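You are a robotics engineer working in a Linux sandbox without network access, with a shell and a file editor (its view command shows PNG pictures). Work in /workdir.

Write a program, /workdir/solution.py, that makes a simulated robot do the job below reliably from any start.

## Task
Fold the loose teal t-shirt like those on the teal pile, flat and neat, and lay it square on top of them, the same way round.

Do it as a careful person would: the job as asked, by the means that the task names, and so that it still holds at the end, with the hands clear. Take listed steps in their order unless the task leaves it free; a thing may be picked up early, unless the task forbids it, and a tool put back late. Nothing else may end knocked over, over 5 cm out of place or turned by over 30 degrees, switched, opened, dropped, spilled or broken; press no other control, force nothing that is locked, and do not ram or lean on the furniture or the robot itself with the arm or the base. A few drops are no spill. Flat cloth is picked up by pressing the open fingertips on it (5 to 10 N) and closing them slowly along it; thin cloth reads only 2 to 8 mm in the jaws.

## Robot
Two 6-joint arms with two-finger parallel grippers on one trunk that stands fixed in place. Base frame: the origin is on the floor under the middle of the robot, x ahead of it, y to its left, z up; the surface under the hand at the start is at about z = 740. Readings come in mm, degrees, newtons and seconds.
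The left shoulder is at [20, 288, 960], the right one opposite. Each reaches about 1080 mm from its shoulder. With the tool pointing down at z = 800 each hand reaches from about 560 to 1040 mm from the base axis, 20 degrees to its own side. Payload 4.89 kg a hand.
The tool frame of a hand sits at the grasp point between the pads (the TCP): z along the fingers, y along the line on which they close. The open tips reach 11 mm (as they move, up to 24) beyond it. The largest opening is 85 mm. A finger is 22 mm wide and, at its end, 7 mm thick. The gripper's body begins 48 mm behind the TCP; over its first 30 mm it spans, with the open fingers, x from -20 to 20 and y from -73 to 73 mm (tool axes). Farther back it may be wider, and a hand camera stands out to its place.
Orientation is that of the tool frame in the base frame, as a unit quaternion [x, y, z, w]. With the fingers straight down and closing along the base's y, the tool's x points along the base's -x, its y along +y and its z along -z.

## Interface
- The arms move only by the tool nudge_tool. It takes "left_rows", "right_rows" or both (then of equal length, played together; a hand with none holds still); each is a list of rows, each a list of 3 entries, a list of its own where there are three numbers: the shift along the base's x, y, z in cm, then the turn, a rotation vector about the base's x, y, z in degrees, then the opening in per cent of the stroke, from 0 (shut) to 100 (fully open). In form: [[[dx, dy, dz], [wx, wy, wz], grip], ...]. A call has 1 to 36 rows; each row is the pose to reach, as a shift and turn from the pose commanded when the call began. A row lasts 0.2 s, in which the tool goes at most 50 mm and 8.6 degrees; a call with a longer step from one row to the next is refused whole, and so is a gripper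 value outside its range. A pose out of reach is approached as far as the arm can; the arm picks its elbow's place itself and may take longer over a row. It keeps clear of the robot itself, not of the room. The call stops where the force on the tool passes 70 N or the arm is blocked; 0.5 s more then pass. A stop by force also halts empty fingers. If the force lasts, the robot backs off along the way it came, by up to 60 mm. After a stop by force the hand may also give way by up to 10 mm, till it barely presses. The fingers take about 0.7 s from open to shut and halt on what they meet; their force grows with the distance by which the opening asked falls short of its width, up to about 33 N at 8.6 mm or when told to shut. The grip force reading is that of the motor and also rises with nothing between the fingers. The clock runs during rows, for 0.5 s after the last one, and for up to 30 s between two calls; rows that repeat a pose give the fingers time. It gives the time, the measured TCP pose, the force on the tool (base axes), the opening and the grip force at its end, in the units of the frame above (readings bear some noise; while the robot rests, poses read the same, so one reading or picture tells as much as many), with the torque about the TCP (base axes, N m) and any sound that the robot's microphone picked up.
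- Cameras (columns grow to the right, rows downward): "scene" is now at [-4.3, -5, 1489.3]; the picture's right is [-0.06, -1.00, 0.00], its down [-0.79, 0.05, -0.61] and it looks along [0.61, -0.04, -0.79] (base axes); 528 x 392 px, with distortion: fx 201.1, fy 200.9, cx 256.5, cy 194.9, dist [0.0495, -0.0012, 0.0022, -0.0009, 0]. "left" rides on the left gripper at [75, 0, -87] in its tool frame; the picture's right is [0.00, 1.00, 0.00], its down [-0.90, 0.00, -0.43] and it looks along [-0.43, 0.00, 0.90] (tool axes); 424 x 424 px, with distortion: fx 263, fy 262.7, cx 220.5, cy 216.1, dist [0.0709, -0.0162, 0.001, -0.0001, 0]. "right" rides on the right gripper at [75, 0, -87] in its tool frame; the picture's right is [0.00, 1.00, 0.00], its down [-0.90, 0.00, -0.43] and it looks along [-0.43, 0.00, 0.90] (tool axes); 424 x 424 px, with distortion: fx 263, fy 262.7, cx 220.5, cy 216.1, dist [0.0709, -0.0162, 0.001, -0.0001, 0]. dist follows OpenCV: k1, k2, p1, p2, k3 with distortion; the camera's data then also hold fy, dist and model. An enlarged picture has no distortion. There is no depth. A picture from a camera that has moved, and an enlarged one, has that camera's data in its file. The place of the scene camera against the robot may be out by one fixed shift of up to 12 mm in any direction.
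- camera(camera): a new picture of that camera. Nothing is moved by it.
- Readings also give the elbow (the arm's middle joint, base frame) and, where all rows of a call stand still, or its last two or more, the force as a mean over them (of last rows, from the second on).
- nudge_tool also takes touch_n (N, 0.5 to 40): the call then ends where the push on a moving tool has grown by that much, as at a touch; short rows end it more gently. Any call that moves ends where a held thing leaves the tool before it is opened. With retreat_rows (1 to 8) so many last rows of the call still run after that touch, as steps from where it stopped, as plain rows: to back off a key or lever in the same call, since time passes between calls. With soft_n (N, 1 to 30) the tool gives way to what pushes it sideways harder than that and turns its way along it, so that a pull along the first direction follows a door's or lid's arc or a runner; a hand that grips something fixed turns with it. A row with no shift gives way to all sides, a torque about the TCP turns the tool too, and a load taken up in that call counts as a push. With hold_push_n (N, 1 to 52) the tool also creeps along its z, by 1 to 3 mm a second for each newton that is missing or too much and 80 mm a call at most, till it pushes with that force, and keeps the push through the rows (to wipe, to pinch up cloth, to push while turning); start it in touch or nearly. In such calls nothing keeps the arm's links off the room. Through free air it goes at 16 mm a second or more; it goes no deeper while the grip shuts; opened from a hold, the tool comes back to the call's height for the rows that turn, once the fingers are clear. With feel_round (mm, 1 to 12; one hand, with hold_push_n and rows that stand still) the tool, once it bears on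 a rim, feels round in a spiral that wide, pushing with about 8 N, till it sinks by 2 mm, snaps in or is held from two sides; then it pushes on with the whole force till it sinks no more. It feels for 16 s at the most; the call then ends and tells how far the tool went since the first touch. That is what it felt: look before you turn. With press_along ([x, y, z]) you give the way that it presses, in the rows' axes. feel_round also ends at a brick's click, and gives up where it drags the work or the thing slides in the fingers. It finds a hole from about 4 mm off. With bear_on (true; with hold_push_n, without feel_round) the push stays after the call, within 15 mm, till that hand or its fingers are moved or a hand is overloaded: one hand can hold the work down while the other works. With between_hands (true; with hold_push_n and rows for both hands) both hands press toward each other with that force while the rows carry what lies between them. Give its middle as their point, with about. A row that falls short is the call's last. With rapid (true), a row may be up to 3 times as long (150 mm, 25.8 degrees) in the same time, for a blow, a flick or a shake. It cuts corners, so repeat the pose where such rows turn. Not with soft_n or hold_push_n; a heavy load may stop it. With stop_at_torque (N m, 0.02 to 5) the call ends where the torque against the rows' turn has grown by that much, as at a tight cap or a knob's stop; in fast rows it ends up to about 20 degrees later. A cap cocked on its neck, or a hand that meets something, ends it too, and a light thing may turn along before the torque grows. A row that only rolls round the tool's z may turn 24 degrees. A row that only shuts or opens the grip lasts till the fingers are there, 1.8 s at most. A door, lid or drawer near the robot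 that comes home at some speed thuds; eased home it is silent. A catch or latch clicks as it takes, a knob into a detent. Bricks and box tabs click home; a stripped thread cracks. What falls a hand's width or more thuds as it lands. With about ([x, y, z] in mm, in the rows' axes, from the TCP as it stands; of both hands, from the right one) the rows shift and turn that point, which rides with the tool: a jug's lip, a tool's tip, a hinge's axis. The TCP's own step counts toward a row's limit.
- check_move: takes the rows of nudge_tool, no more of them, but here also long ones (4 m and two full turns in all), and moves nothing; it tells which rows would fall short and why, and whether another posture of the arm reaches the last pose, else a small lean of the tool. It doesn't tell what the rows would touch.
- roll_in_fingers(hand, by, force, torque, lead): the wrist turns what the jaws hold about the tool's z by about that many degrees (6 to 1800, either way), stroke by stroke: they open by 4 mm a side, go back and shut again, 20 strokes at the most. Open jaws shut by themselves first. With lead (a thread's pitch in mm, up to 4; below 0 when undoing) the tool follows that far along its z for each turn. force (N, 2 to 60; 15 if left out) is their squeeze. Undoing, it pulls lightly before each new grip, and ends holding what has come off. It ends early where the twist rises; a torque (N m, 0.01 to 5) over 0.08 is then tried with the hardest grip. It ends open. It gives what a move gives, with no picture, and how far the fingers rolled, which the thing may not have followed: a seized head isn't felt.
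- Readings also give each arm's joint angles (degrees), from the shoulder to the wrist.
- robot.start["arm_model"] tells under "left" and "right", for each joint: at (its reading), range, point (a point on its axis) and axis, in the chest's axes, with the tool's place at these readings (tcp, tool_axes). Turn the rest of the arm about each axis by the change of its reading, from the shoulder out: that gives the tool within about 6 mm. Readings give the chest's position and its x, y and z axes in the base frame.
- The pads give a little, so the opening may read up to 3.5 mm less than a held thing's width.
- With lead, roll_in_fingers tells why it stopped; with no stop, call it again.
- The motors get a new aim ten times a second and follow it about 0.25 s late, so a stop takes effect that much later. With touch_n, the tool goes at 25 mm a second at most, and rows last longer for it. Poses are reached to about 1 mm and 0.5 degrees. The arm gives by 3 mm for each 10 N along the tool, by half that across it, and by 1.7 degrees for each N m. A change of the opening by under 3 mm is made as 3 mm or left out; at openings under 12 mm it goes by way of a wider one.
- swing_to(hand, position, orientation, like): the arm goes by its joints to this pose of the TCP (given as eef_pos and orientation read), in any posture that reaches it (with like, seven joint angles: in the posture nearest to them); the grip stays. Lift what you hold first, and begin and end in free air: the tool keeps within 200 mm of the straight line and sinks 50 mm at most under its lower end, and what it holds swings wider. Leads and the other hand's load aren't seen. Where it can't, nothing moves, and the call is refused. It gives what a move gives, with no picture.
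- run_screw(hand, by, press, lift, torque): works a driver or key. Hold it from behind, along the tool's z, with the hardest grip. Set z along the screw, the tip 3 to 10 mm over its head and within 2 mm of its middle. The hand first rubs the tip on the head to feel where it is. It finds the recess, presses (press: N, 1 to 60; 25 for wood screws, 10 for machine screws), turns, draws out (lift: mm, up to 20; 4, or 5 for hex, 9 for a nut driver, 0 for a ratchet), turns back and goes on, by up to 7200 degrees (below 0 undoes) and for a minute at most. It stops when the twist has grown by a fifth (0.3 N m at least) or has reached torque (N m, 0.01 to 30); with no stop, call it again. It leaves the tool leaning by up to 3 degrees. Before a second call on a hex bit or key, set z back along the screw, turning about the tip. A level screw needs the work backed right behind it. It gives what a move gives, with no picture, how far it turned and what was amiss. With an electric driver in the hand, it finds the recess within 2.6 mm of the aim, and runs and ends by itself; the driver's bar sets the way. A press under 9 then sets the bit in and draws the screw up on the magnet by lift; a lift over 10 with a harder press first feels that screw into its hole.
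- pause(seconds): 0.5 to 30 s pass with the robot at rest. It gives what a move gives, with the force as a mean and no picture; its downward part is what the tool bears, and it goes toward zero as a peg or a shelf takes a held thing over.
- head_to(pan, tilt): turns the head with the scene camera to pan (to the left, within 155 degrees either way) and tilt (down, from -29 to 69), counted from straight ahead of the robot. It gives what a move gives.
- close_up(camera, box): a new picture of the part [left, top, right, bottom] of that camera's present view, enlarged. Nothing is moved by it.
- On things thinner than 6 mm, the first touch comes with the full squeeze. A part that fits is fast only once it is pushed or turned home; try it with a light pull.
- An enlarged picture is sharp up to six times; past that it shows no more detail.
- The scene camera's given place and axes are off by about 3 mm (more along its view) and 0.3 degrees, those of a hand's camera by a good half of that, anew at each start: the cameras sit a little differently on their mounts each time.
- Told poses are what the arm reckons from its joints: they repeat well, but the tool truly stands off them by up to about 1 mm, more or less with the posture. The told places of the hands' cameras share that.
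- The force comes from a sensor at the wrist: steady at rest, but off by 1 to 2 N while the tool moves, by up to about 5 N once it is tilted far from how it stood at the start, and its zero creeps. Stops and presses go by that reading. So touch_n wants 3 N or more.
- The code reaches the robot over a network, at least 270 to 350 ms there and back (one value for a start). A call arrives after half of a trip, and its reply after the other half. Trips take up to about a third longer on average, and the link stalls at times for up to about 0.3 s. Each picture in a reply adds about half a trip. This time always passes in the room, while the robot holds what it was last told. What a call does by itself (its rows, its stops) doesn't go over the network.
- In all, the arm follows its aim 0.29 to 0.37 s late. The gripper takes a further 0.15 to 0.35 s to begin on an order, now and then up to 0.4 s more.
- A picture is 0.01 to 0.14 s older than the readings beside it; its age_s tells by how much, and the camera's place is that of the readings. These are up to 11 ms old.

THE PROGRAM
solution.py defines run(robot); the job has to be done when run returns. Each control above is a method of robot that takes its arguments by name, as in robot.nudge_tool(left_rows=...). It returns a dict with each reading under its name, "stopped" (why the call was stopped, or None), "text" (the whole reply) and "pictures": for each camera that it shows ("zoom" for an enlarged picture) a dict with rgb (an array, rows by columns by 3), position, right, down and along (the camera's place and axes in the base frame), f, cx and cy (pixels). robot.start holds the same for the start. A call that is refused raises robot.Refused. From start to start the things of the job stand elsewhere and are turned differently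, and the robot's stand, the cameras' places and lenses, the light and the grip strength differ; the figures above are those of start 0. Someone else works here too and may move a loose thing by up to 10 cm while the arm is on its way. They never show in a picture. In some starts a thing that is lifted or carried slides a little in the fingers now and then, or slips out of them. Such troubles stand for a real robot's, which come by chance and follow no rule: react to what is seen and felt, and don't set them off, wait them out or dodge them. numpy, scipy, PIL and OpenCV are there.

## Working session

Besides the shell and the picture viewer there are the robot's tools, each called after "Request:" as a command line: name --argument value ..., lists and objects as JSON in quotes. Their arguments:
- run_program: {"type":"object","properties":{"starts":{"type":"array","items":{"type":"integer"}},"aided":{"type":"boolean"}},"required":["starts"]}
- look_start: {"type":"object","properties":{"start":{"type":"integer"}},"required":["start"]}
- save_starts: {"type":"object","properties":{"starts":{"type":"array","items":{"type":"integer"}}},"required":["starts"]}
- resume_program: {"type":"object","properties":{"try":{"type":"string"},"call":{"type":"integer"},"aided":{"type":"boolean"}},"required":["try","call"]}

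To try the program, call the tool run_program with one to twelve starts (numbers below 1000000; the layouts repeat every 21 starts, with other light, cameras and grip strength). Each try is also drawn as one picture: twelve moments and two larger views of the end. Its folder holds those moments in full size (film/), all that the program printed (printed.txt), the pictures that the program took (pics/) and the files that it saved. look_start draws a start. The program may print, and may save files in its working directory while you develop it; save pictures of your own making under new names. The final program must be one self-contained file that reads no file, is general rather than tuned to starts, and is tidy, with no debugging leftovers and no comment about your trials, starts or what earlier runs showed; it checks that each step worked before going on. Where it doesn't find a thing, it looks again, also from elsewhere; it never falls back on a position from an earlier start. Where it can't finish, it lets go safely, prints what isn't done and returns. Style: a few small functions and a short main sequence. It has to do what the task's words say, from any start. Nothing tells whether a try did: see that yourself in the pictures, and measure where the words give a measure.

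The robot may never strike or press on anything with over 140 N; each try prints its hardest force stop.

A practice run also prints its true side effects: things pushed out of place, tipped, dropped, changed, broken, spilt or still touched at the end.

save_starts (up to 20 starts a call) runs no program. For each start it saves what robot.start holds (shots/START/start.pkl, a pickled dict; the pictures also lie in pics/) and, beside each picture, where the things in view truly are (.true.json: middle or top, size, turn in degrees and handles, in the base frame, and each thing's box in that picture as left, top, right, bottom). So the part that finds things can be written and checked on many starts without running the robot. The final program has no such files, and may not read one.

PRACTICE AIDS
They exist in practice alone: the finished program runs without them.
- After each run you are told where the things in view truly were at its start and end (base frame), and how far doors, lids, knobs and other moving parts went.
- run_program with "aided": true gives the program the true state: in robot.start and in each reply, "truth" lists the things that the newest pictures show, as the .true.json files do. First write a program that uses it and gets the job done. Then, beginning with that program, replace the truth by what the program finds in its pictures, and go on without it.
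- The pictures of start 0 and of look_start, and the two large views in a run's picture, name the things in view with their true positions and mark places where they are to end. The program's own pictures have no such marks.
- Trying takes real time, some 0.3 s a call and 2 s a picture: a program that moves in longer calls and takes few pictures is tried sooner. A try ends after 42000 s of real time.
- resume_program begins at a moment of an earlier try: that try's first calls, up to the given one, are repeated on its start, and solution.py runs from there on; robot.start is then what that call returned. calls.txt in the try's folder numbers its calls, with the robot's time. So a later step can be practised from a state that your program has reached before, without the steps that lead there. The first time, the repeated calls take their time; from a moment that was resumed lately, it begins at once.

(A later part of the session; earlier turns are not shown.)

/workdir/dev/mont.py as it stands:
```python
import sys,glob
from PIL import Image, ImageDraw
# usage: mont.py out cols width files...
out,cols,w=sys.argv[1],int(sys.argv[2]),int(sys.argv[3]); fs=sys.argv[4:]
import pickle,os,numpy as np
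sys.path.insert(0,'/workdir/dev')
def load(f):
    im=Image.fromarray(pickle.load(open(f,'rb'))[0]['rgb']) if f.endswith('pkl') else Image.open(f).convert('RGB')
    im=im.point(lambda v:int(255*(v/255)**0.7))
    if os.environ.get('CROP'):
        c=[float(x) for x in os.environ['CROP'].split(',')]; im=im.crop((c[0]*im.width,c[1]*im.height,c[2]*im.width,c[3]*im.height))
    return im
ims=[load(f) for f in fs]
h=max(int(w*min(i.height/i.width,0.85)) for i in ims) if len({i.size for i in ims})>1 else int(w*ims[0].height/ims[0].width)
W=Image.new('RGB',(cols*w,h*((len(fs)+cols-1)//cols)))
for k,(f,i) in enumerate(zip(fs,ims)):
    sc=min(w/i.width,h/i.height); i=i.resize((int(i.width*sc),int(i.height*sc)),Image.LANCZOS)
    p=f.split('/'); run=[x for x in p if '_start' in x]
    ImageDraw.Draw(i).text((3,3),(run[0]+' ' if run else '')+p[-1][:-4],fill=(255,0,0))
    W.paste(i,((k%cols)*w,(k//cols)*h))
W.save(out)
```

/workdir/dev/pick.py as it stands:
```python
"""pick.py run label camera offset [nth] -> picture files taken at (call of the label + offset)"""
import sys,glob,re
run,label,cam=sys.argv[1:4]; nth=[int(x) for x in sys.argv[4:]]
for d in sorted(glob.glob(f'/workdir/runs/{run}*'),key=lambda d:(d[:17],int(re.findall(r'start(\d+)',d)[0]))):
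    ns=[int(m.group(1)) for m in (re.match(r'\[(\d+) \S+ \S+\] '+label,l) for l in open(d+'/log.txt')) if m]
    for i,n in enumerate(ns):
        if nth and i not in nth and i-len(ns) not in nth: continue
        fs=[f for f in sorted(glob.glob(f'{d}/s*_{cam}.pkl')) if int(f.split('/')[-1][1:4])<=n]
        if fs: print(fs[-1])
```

Request:
run_program --starts '[0,1,14,18,25,38,30,23,48,54,50,43]' --aided true

```text
start 0: the program ran to its end; ended at 68 s after 28 calls; force stops 1, the hardest at 118 N; side effects: gig tee is still touched; picture: runs/006_start0/film.png
truly, at the start (base frame, mm): loose teal t-shirt middle [519.0, -47.0, 781.0], its own corners (two of the hem, then the upper outer ends) [[406.0, 40.0, 742.0], [526.0, -30.0, 741.0], [412.0, -90.0, 743.0], [481.0, 51.0, 741.0]], the middle of its top edge [648.0, -103.0, 749.0], 13% lying open; folded teal t-shirt middle [542.0, -496.0, 769.0], turned -72.0 degrees; folded teal t-shirt middle [553.0, -488.0, 749.0], turned -75.0 degrees
truly, at the end (base frame, mm): loose teal t-shirt middle [895.0, 51.0, 1110.0], its own corners (two of the hem, then the upper outer ends) [[900.0, 425.0, 1338.0], [893.0, 397.0, 913.0], [881.0, -131.0, 785.0], [914.0, -81.0, 1104.0]], the middle of its top edge [914.0, -259.0, 1143.0], 10% lying open
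FAILED Trouble('a move was cut short (stopped in row 8 (left hand): the force on the tool passed its limit at 118 N (the readings are from after the stop); the commanded pose is now the measured one)')

start 1: the program ran to its end; ended at 159 s after 64 calls; force stops 0; side effects: none; picture: runs/006_start1/film.png
truly, at the start (base frame, mm): loose teal t-shirt middle [648.0, -296.0, 781.0], its own corners (two of the hem, then the upper outer ends) [[511.0, -254.0, 742.0], [648.0, -277.0, 741.0], [563.0, -374.0, 743.0], [577.0, -218.0, 741.0]], the middle of its top edge [788.0, -303.0, 749.0], 13% lying open; folded teal t-shirt middle [649.0, -605.0, 769.0], turned -99.0 degrees; folded teal t-shirt middle [665.0, -604.0, 749.0], turned -101.0 degrees
truly, at the end (base frame, mm): loose teal t-shirt middle [575.0, -581.0, 787.0], its own corners (two of the hem, then the upper outer ends) [[773.0, -402.0, 754.0], [698.0, -739.0, 792.0], [655.0, -610.0, 787.0], [660.0, -540.0, 785.0]], the middle of its top edge [734.0, -621.0, 782.0], 30% lying open; folded teal t-shirt middle [649.0, -605.0, 769.0], turned -99.0 degrees; grey key cover middle [665.0, 400.0, 747.0], turned 0.0 degrees; white piano key middle [512.0, 450.0, 746.0], turned -89.0 degrees

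start 14: the program ran to its end; ended at 171 s after 64 calls; force stops 0; side effects: none; picture: runs/006_start14/film.png
truly, at the start (base frame, mm): loose teal t-shirt middle [716.0, -364.0, 781.0], its own corners (two of the hem, then the upper outer ends) [[588.0, -303.0, 742.0], [719.0, -346.0, 741.0], [621.0, -429.0, 743.0], [658.0, -277.0, 741.0]], the middle of its top edge [854.0, -392.0, 749.0], 13% lying open
truly, at the end (base frame, mm): loose teal t-shirt middle [730.0, -572.0, 779.0], its own corners (two of the hem, then the upper outer ends) [[884.0, -433.0, 749.0], [874.0, -727.0, 793.0], [821.0, -592.0, 785.0], [784.0, -550.0, 779.0]], the middle of its top edge [886.0, -571.0, 770.0], 27% lying open; folded teal t-shirt middle [787.0, -702.0, 769.0], turned -103.0 degrees; folded teal t-shirt middle [803.0, -697.0, 749.0], turned -106.0 degrees; white piano key middle [562.0, 400.0, 746.0], turned -89.0 degrees; grey key cover middle [715.0, 350.0, 747.0], turned 0.0 degrees; white piano key middle [562.0, 450.0, 746.0], turned -89.0 degrees

start 18: the program ran to its end; ended at 178 s after 68 calls; force stops 0; side effects: gig tee is still touched; picture: runs/006_start18/film.png
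truly, at the start (base frame, mm): loose teal t-shirt middle [557.0, 32.0, 781.0], its own corners (two of the hem, then the upper outer ends) [[424.0, 82.0, 742.0], [558.0, 51.0, 741.0], [468.0, -41.0, 743.0], [492.0, 114.0, 741.0]], the middle of its top edge [697.0, 17.0, 749.0], 13% lying open; folded teal t-shirt middle [489.0, -365.0, 769.0], turned -84.0 degrees; folded teal t-shirt middle [503.0, -353.0, 749.0], turned -86.0 degrees
truly, at the end (base frame, mm): loose teal t-shirt middle [548.0, 149.0, 748.0], its own corners (two of the hem, then the upper outer ends) [[690.0, 462.0, 742.0], [506.0, 503.0, 744.0], [632.0, 3.0, 771.0], [704.0, -32.0, 741.0]], the middle of its top edge [393.0, -133.0, 744.0], 65% lying open; folded teal t-shirt middle [503.0, -353.0, 749.0], turned -86.0 degrees; folded teal t-shirt middle [489.0, -365.0, 769.0], turned -84.0 degrees; grey key cover middle [515.0, 750.0, 747.0], turned 0.0 degrees
FAILED Trouble('the shirt would not lie flat')

start 25: the program ran to its end; ended at 120 s after 56 calls; force stops 0; side effects: gig tee is still touched; picture: runs/006_start25/film.png
truly, at the start (base frame, mm): loose teal t-shirt middle [583.0, -109.0, 781.0], its own corners (two of the hem, then the upper outer ends) [[452.0, -52.0, 742.0], [585.0, -90.0, 741.0], [490.0, -177.0, 743.0], [522.0, -24.0, 741.0]], the middle of its top edge [722.0, -131.0, 749.0], 13% lying open; folded teal t-shirt middle [515.0, -434.0, 769.0], turned -68.0 degrees; folded teal t-shirt middle [525.0, -431.0, 749.0], turned -70.0 degrees
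truly, at the end (base frame, mm): loose teal t-shirt middle [599.0, 68.0, 1358.0], its own corners (two of the hem, then the upper outer ends) [[611.0, 4.0, 1684.0], [638.0, -50.0, 1340.0], [578.0, 272.0, 1117.0], [634.0, -42.0, 1251.0]], the middle of its top edge [577.0, 91.0, 1104.0], 12% lying open
FAILED Trouble('the shirt did not open out')

start 38: the program ran to its end; ended at 296 s after 111 calls; force stops 0; side effects: none; picture: runs/006_start38/film.png
truly, at the start (base frame, mm): loose teal t-shirt middle [602.0, -390.0, 781.0], its own corners (two of the hem, then the upper outer ends) [[476.0, -324.0, 742.0], [605.0, -372.0, 741.0], [504.0, -451.0, 743.0], [547.0, -301.0, 741.0]], the middle of its top edge [739.0, -424.0, 749.0], 13% lying open; folded teal t-shirt middle [532.0, -759.0, 769.0], turned -78.0 degrees; folded teal t-shirt middle [544.0, -746.0, 749.0], turned -80.0 degrees; grey key cover middle [565.0, 300.0, 747.0], turned 0.0 degrees
truly, at the end (base frame, mm): loose teal t-shirt middle [404.0, -632.0, 773.0], its own corners (two of the hem, then the upper outer ends) [[507.0, -513.0, 750.0], [643.0, -668.0, 796.0], [518.0, -640.0, 796.0], [433.0, -580.0, 771.0]], the middle of its top edge [557.0, -574.0, 756.0], 27% lying open; folded teal t-shirt middle [532.0, -759.0, 769.0], turned -78.0 degrees; grey key cover middle [565.0, 300.0, 747.0], turned 0.0 degrees; folded teal t-shirt middle [544.0, -746.0, 749.0], turned -80.0 degrees; white piano key middle [412.0, 350.0, 746.0], turned -89.0 degrees; white piano key middle [412.0, 400.0, 746.0], turned -89.0 degrees; white piano key middle [412.0, 450.0, 746.0], turned -88.0 degrees

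start 30: the program ran to its end; ended at 277 s after 107 calls; force stops 0; side effects: none; picture: runs/006_start30/film.png
truly, at the start (base frame, mm): loose teal t-shirt middle [703.0, -138.0, 781.0], its own corners (two of the hem, then the upper outer ends) [[596.0, -43.0, 742.0], [711.0, -121.0, 741.0], [593.0, -174.0, 743.0], [671.0, -38.0, 741.0]], the middle of its top edge [828.0, -203.0, 749.0], 13% lying open
truly, at the end (base frame, mm): loose teal t-shirt middle [746.0, -428.0, 788.0], its own corners (two of the hem, then the upper outer ends) [[864.0, -273.0, 744.0], [894.0, -557.0, 790.0], [837.0, -432.0, 784.0], [800.0, -414.0, 793.0]], the middle of its top edge [916.0, -379.0, 781.0], 28% lying open; folded teal t-shirt middle [809.0, -475.0, 769.0], turned -94.0 degrees

start 23: the program ran to its end; ended at 179 s after 71 calls; force stops 0; side effects: gig tee is still touched; picture: runs/006_start23/film.png
truly, at the start (base frame, mm): loose teal t-shirt middle [586.0, 104.0, 781.0], its own corners (two of the hem, then the upper outer ends) [[445.0, 125.0, 742.0], [583.0, 122.0, 741.0], [514.0, 14.0, 743.0], [505.0, 171.0, 741.0]], the middle of its top edge [726.0, 118.0, 749.0], 13% lying open; folded teal t-shirt middle [541.0, -251.0, 769.0], turned -94.0 degrees; folded teal t-shirt middle [558.0, -254.0, 749.0], turned -97.0 degrees
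truly, at the end (base frame, mm): loose teal t-shirt middle [495.0, 258.0, 748.0], its own corners (two of the hem, then the upper outer ends) [[591.0, -107.0, 780.0], [438.0, -93.0, 754.0], [557.0, 441.0, 747.0], [467.0, 418.0, 791.0]], the middle of its top edge [485.0, 564.0, 742.0], 55% lying open; folded teal t-shirt middle [557.0, -253.0, 749.0], turned -95.0 degrees; folded teal t-shirt middle [541.0, -253.0, 769.0], turned -92.0 degrees; grey key cover middle [565.0, 700.0, 747.0], turned 0.0 degrees; white piano key middle [412.0, 750.0, 746.0], turned -89.0 degrees; white piano key middle [412.0, 800.0, 746.0], turned -90.0 degrees
FAILED Trouble('a move was cut short (out of reach)')

start 48: the program ran to its end; ended at 120 s after 56 calls; force stops 0; side effects: gig tee is still touched; picture: runs/006_start48/film.png
truly, at the start (base frame, mm): loose teal t-shirt middle [507.0, 25.0, 781.0], its own corners (two of the hem, then the upper outer ends) [[367.0, 52.0, 742.0], [505.0, 44.0, 741.0], [431.0, -62.0, 743.0], [428.0, 95.0, 741.0]], the middle of its top edge [647.0, 34.0, 749.0], 13% lying open; folded teal t-shirt middle [424.0, -448.0, 769.0], turned -83.0 degrees; folded teal t-shirt middle [438.0, -435.0, 749.0], turned -86.0 degrees
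truly, at the end (base frame, mm): loose teal t-shirt middle [626.0, 41.0, 1376.0], its own corners (two of the hem, then the upper outer ends) [[585.0, 1.0, 1685.0], [617.0, -52.0, 1370.0], [627.0, 102.0, 1042.0], [680.0, 9.0, 1290.0]], the middle of its top edge [636.0, 40.0, 1141.0], 7% lying open
FAILED Trouble('the shirt did not open out')

start 54: the program ran to its end; ended at 156 s after 65 calls; force stops 0; side effects: none; picture: runs/006_start54/film.png
truly, at the start (base frame, mm): loose teal t-shirt middle [567.0, -162.0, 781.0], its own corners (two of the hem, then the upper outer ends) [[446.0, -86.0, 742.0], [571.0, -145.0, 741.0], [464.0, -216.0, 743.0], [519.0, -69.0, 741.0]], the middle of its top edge [700.0, -206.0, 749.0], 13% lying open; folded teal t-shirt middle [535.0, -456.0, 769.0], turned -88.0 degrees; folded teal t-shirt middle [552.0, -450.0, 749.0], turned -91.0 degrees
truly, at the end (base frame, mm): loose teal t-shirt middle [536.0, -405.0, 791.0], its own corners (two of the hem, then the upper outer ends) [[393.0, -507.0, 781.0], [406.0, -471.0, 781.0], [637.0, -390.0, 789.0], [707.0, -349.0, 768.0]], the middle of its top edge [801.0, -374.0, 771.0], 31% lying open; folded teal t-shirt middle [535.0, -456.0, 769.0], turned -88.0 degrees; folded teal t-shirt middle [552.0, -450.0, 749.0], turned -91.0 degrees

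start 50: the program ran to its end; ended at 156 s after 61 calls; force stops 0; side effects: none; picture: runs/006_start50/film.png
truly, at the start (base frame, mm): loose teal t-shirt middle [776.0, -107.0, 781.0], its own corners (two of the hem, then the upper outer ends) [[669.0, -13.0, 742.0], [784.0, -91.0, 741.0], [667.0, -144.0, 743.0], [744.0, -7.0, 741.0]], the middle of its top edge [901.0, -171.0, 749.0], 13% lying open
truly, at the end (base frame, mm): loose teal t-shirt middle [687.0, -424.0, 790.0], its own corners (two of the hem, then the upper outer ends) [[786.0, -442.0, 802.0], [691.0, -549.0, 794.0], [660.0, -415.0, 795.0], [703.0, -283.0, 741.0]], the middle of its top edge [849.0, -305.0, 761.0], 26% lying open; folded teal t-shirt middle [749.0, -503.0, 769.0], turned -75.0 degrees; folded teal t-shirt middle [761.0, -492.0, 749.0], turned -77.0 degrees

start 43: the program ran to its end; ended at 157 s after 59 calls; force stops 0; side effects: none; picture: runs/006_start43/film.png
truly, at the start (base frame, mm): loose teal t-shirt middle [648.0, -296.0, 781.0], its own corners (two of the hem, then the upper outer ends) [[511.0, -254.0, 742.0], [648.0, -277.0, 741.0], [563.0, -374.0, 743.0], [577.0, -218.0, 741.0]], the middle of its top edge [788.0, -303.0, 749.0], 13% lying open; folded teal t-shirt middle [649.0, -605.0, 769.0], turned -99.0 degrees; folded teal t-shirt middle [665.0, -604.0, 749.0], turned -101.0 degrees
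truly, at the end (base frame, mm): loose teal t-shirt middle [612.0, -464.0, 783.0], its own corners (two of the hem, then the upper outer ends) [[449.0, -635.0, 767.0], [652.0, -475.0, 784.0], [674.0, -396.0, 744.0], [646.0, -330.0, 741.0]], the middle of its top edge [757.0, -371.0, 743.0], 24% lying open; folded teal t-shirt middle [649.0, -605.0, 769.0], turned -99.0 degrees; folded teal t-shirt middle [665.0, -605.0, 749.0], turned -101.0 degrees; grey key cover middle [665.0, 400.0, 747.0], turned 0.0 degrees; white piano key middle [512.0, 450.0, 746.0], turned -89.0 degrees
```

```bash
cd /workdir; for s in 0 1 14 18 25 38 30 23 48 54 50 43; do echo "== $s"; grep -v "  \. \|    T " runs/006_start$s/log.txt | grep "span\|diagonal \[\|hanging\|side F\|sides F\|stack \|packet" | sed 's/\[[ 0-9]*\] 1/ 1/; s/ [0-9]*s [0-9]*\]/]/' | cut -c1-100 | tr '\n' ';'; echo; done; grep "  \. " runs/006_start0/log.txt | tail -3 | cut -c1-200;  grep "  \. " runs/006_start23/log.txt | tail -2 | cut -c1-400; python dev/mont.py /tmp/a.png 4 450 $(python dev/pick.py 006 stacked right)
```

```text
== 0
[16] span 674.85;[18] diagonal  1433.25 104.38 290.31;[27] hanging 646.85;
== 1
[16] span 675.98;[18] diagonal  1677.25 136.25 308.75;[27] hanging 646.90;[33] one side Frame([ 519. -395.],87.2) 0.00 [0. 0.];[41] both sides Frame([ 528. -392.],87.8) [0.6 5.1];[49] packet 329.71;[53] stack Frame([ 649. -605.],-9.0) [-181.   133.1] 266.28 36.00;
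== 14
[16] span 674.30;[18] diagonal  1689.00 161.25 293.75;[27] hanging 646.80;[33] one side Frame([ 594. -442.],88.2) 0.00 [0.2 5.2];[41] both sides Frame([ 599. -437.],87.5) [26.2 13.3];[49] packet 332.43;[53] stack Frame([ 790. -702.],-13.6) [-181.   213.3] 266.57 75.00;
== 18
[16] span 669.86;[18] diagonal  1647.00 126.88 311.25;[27] hanging 646.39;[33] one side Frame([ 395. -202.],79.9) 0.00 [  0.  124.4];[38] hanging 632.09;[44] one side Frame([ 370. -135.],78.2) 0.00 [  7.4 236.7];[49] hanging 627.15;[55] one side Frame([ 360. -174.],79.7) 0.00 [ 11.8 189.1];[60] hanging 631.50;[66] one side Frame([ 332. -158.],68.5) 2.62 [ 83.1 237.6];
== 25
[16] span 689.27;[18] diagonal  1122.00 176.56 145.94;[28] span 667.73;[30] diagonal  1345.75 225.62 194.69;[40] span 693.74;[42] diagonal  1366.25 244.38 211.25;[52] span 714.08;[54] diagonal  1594.25 203.75 196.25;
== 38
[16] span 692.07;[18] diagonal  1251.25 177.19 191.88;[28] span 679.61;[30] diagonal  1376.25 203.44 248.75;[40] span 662.99;[42] diagonal  1383.25 253.12 142.50;[52] span 667.63;[54] diagonal  1427.00 266.88 141.25;[63] hanging 641.80;[69] one side Frame([488. 232.],-92.5) 18.94 [0.1 5. ];[74] hanging 639.69;[80] one side Frame([485. 199.],-89.1) 0.00 [0.2 0. ];[88] both sides Frame([496. 209.],-89.8) [0.  3.7];[96] packet 327.27;[100] stack Frame([ 531. -759.],12.0) [-181.   274.5] 259.01 6.00;
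== 30
[16] span 684.02;[18] diagonal  1057.00 181.25 110.00;[28] span 656.61;[38] span 652.45;[48] span 661.20;[50] diagonal  1452.00 240.31 145.00;[59] hanging 637.94;[65] one side Frame([633. 411.],-93.5) 20.81 [ 0.4 58.8];[70] hanging 623.23;[76] one side Frame([626. 375.],-87.8) 0.00 [0.  0.1];[84] both sides Frame([624. 386.],-87.3) [0.  2.6];[92] packet 340.37;[96] stack Frame([ 809. -473.],-5.1) [-181.   123.4] 246.77 60.00;
== 23
[16] span 707.58;[18] diagonal  1315.00 179.69 189.06;[28] span 691.93;[30] diagonal  1281.75 167.19 195.31;[40] span 672.97;[42] diagonal  1569.50 265.00 195.94;[51] hanging 640.90;[57] one side Frame([469. 618.],-90.4) 20.56 [0.  2.6];[62] hanging 642.28;[68] one side Frame([466. 587.],-87.2) 0.00 [0. 0.];
== 48
[16] span 688.66;[18] diagonal  1162.75 218.12 120.31;[28] span 670.57;[30] diagonal [ 45  55 100 165 195 225 250 270 285 295 300 305 250 185 120  15   0] 968.75 146.25 14;[40] span 669.81;[42] diagonal  1119.75 204.38 147.50;[52] span 695.50;[54] diagonal  1127.75 167.19 132.19;
== 54
[22] span 690.66;[24] diagonal  1717.00 309.38 137.19;[33] hanging 646.57;[39] one side Frame([381. 376.],-72.4) 12.56 [  52.8 1061.9];[44] hanging 291.78;[50] both sides Frame([496. 418.],-76.6) [  3.8 709.1];[50] packet 367.00;[54] stack Frame([ 541. -455.],1.5) [-181.   114.4] 228.75 0.00;
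== 50
[18] span 683.09;[20] diagonal  1711.25 319.69 171.56;[29] hanging 644.51;[35] one side Frame([502. 359.],-71.4) 19.50 [  40.1 1041.7];[40] hanging 295.67;[46] both sides Frame([689. 375.],-97.9) [   0.  1012.8];[46] packet 367.00;[50] stack Frame([ 748. -501.],14.4) [-181.    76.1] 152.24 24.00;
== 43
[16] span 688.78;[18] diagonal  1653.75 284.38 156.25;[27] hanging 646.40;[33] one side Frame([494. 291.],-78.9) 21.12 [ 35.8 983.2];[38] hanging 295.92;[44] both sides Frame([580. 314.],-93.9) [  1.6 774.5];[44] packet 367.00;[48] stack Frame([ 650. -609.],-9.0) [-181.    95.4] 190.89 39.00;
[25 60s 2353]   . l[651, 323, 1361, 6, 0, -90] w4.3 F[0.6, 0.1, -1.4] r[650, -237, 1295, 0, 0, -90] w3.6 F[0.4, 0.8, 0.5]
[26 65s 2557]   . l[650, 415, 1362, 6, 0, -90] w4.3 F[-0.4, -1.9, -1.9] r[649, -236, 1295, 0, 0, -90] w3.6 F[0.2, 2.2, 0.4]
[28 68s 2667]   . l[887, 410, 1352, 34, 29, -90] w4.3 F[-1.8, -1.1, -2.0] r[890, -236, 1288, 33, 0, -90] w3.6 F[0.0, 2.5, 0.8] !! stops so far: 1, the hardest at 118 N stopped in row 8 (left hand): th
[70 174s 6741]   . l[816, 410, 767, 0, 0, -87] w3.2 F[-0.9, -0.2, 6.6] r[716, -79, 766, 0, 0, -87] w2.8 F[-1.7, -0.9, 6.4]
[71 178s 6870]   . l[452, 393, 801, 45, 29, -87] w2.8 F[3.5, -3.6, -2.0] r[581, -86, 791, 40, 2, -87] w2.8 F[-0.4, -1.9, 2.1] !! left hand out of reach, approached as far as the arm can: row 17 (row 17: the arm would meet the robot's body; short by 21.0 mm and 3.0 degrees)
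```

View /tmp/a.png

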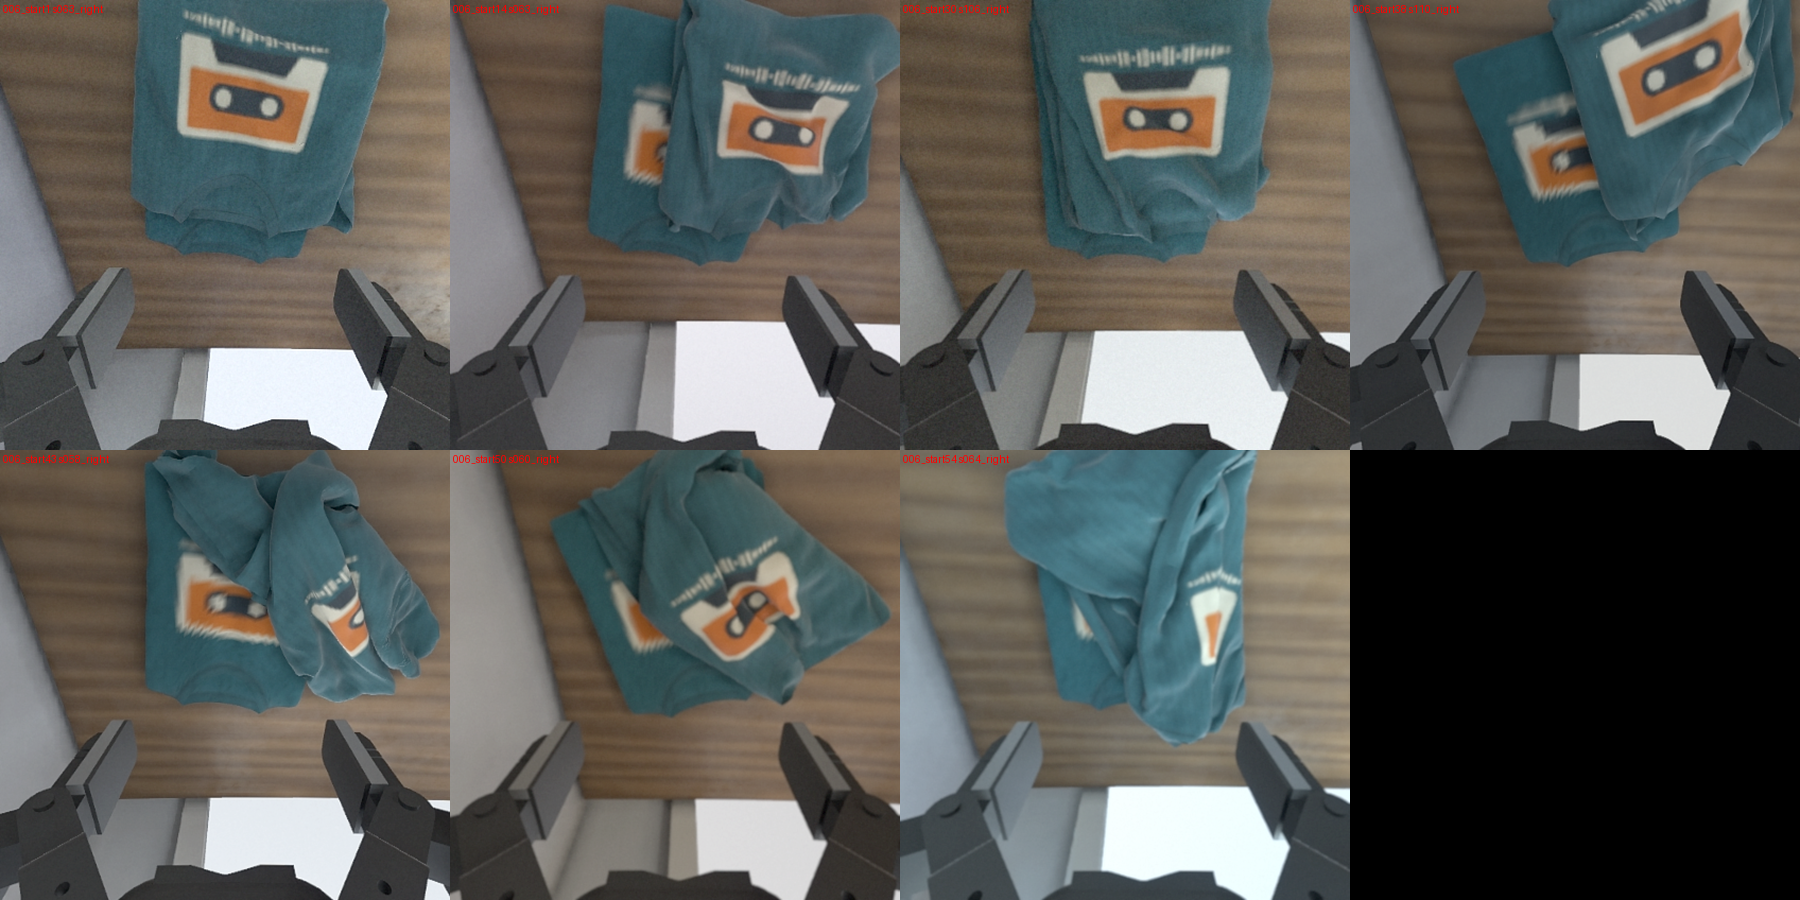

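```bash
cd /workdir; ls; ls dev; wc -l dev/core.py; cat solution.py; cat dev/devrun.py
```

```text
dev
pics
runs
shots
solution.py
start0
__pycache__
core.py
core_v5.py
devrun.py
edit.py
geo.py
lib.py
m.sh
mock.py
mont.py
pick.py
t1.py
t2.py
t3.py
t4.py
topv.py
923 dev/core.py
import sys; sys.path.insert(0,'/workdir/dev')
import core, devrun
def run(robot):
    spy=devrun.hook(robot); n=devrun.start_no()
    core.FIRST,core.TUCK=[('left',False),('right',False),('right',True)][n//21%3]
    devrun.guarded(spy,core.run)
"""dev hooks around core"""
import os, time, pickle, traceback, numpy as np, cv2
import core
np.set_printoptions(precision=1, suppress=True, linewidth=200, legacy='1.25')
class Spy:
    def __init__(s,robot):
        s._r=robot; s.start=robot.start; s.Refused=robot.Refused; s.n=0; s.truth=robot.start.get('truth'); s.clock=robot.start.get('clock',0); s.t0=time.time()
    def __getattr__(s,name):
        f=getattr(s._r,name)
        def call(**k):
            r=f(**k); s.n+=1
            if 'truth' in r: s.truth=r['truth']
            s.clock=r.get('clock',s.clock)
            return r
        return call
def draw(plan,marks=(),outline=None):
    im=sum(cv2.remap(np.float32(s.picture['rgb']),*core.project(s.picture,plan.points),1)*(w==plan.weights.max(0))[...,None] for s,w in zip(plan.sights,plan.weights))
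    im=np.uint8(np.clip(im*1.25,0,255)); im[~plan.cloth&~plan.bare]//=2
    im=cv2.resize(im,None,fx=2,fy=2); px=lambda p:np.int32(np.round((np.asarray(p)-plan.corner)[...,::-1]/core.CELL*2+.5))
    for p in px(plan.edge())[::2]: im[p[1],p[0]]=(0,255,0)
    if outline is not None: cv2.polylines(im,[px(outline)],True,(255,0,0),1)
    for m,c in zip(marks,[(255,255,0),(255,0,255),(255,255,255),(0,255,255)]*3): cv2.circle(im,tuple(px(m)),3,c,-1)
    return im[::-1,::-1,::-1]
def fmt(x):
    if isinstance(x,core.Frame): return f'Frame({np.round(x.origin)},{x.angle:.1f})'
    if isinstance(x,(float,np.floating)): return f'{x:.2f}'
    return str(x)
def hook(robot,out='.',quiet=False):
    spy=Spy(robot); log=open(f'{out}/log.txt','w'); 
    def say(*a): print(f'[{spy.n} {spy.clock:.0f}s {time.time()-spy.t0:.0f}]',*a,file=log,flush=True)
    def trace(*what,rig=None,reply=None,plan=None,marks=(),outline=None,truth=False,shoot=(),keep=None):
        if reply is not None:
            extra=[l for l in reply['text'].split('\n') if not l.startswith(('clock','left_','right_','chest','head','left joints','right joints'))]
            say('  .',*[f"{h[0]}{np.round(rig.poses[h][:6]).astype(int).tolist()} w{rig.width(h)} F{reply[h+'_force']}" for h in core.SIDE],*(['!!']+extra if extra else [])); return
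        for c in shoot: rig.picture(c)
        say(*map(fmt,what))
        if plan is not None: cv2.imwrite(f"{out}/v{spy.n:03d}_{what[0].replace(' ','_')}.png",draw(plan,marks,outline))
        if truth and spy.truth:
            for t in spy.truth:
                if 'loose' in t['name']: say('    T',{k:(np.array(v).astype(int).tolist() if isinstance(v,list) else v) for k,v in t.items() if k not in('name','box')})
        if keep: pickle.dump(keep,open(f'{out}/{what[0]}.pkl','wb'))
    core.trace=trace
    if not hasattr(core.Rig,'_pic'): core.Rig._pic=core.Rig.picture
    def picture(self,camera):
        s=core.Rig._pic(self,camera)
        if not quiet: pickle.dump((s.picture,dict(self.poses),self.table,spy.truth),open(f'{out}/s{spy.n:03d}_{camera}.pkl','wb'))
        return s
    core.Rig.picture=picture
    spy.say=say
    return spy
def start_no():
    import re
    return int(re.findall(r'start(\d+)',os.getcwd())[-1])
def guarded(spy,f):
    try: f(spy); spy.say('END ok')
    except Exception as e:
        spy.say('END',traceback.format_exc()); print('FAILED',repr(e))
```

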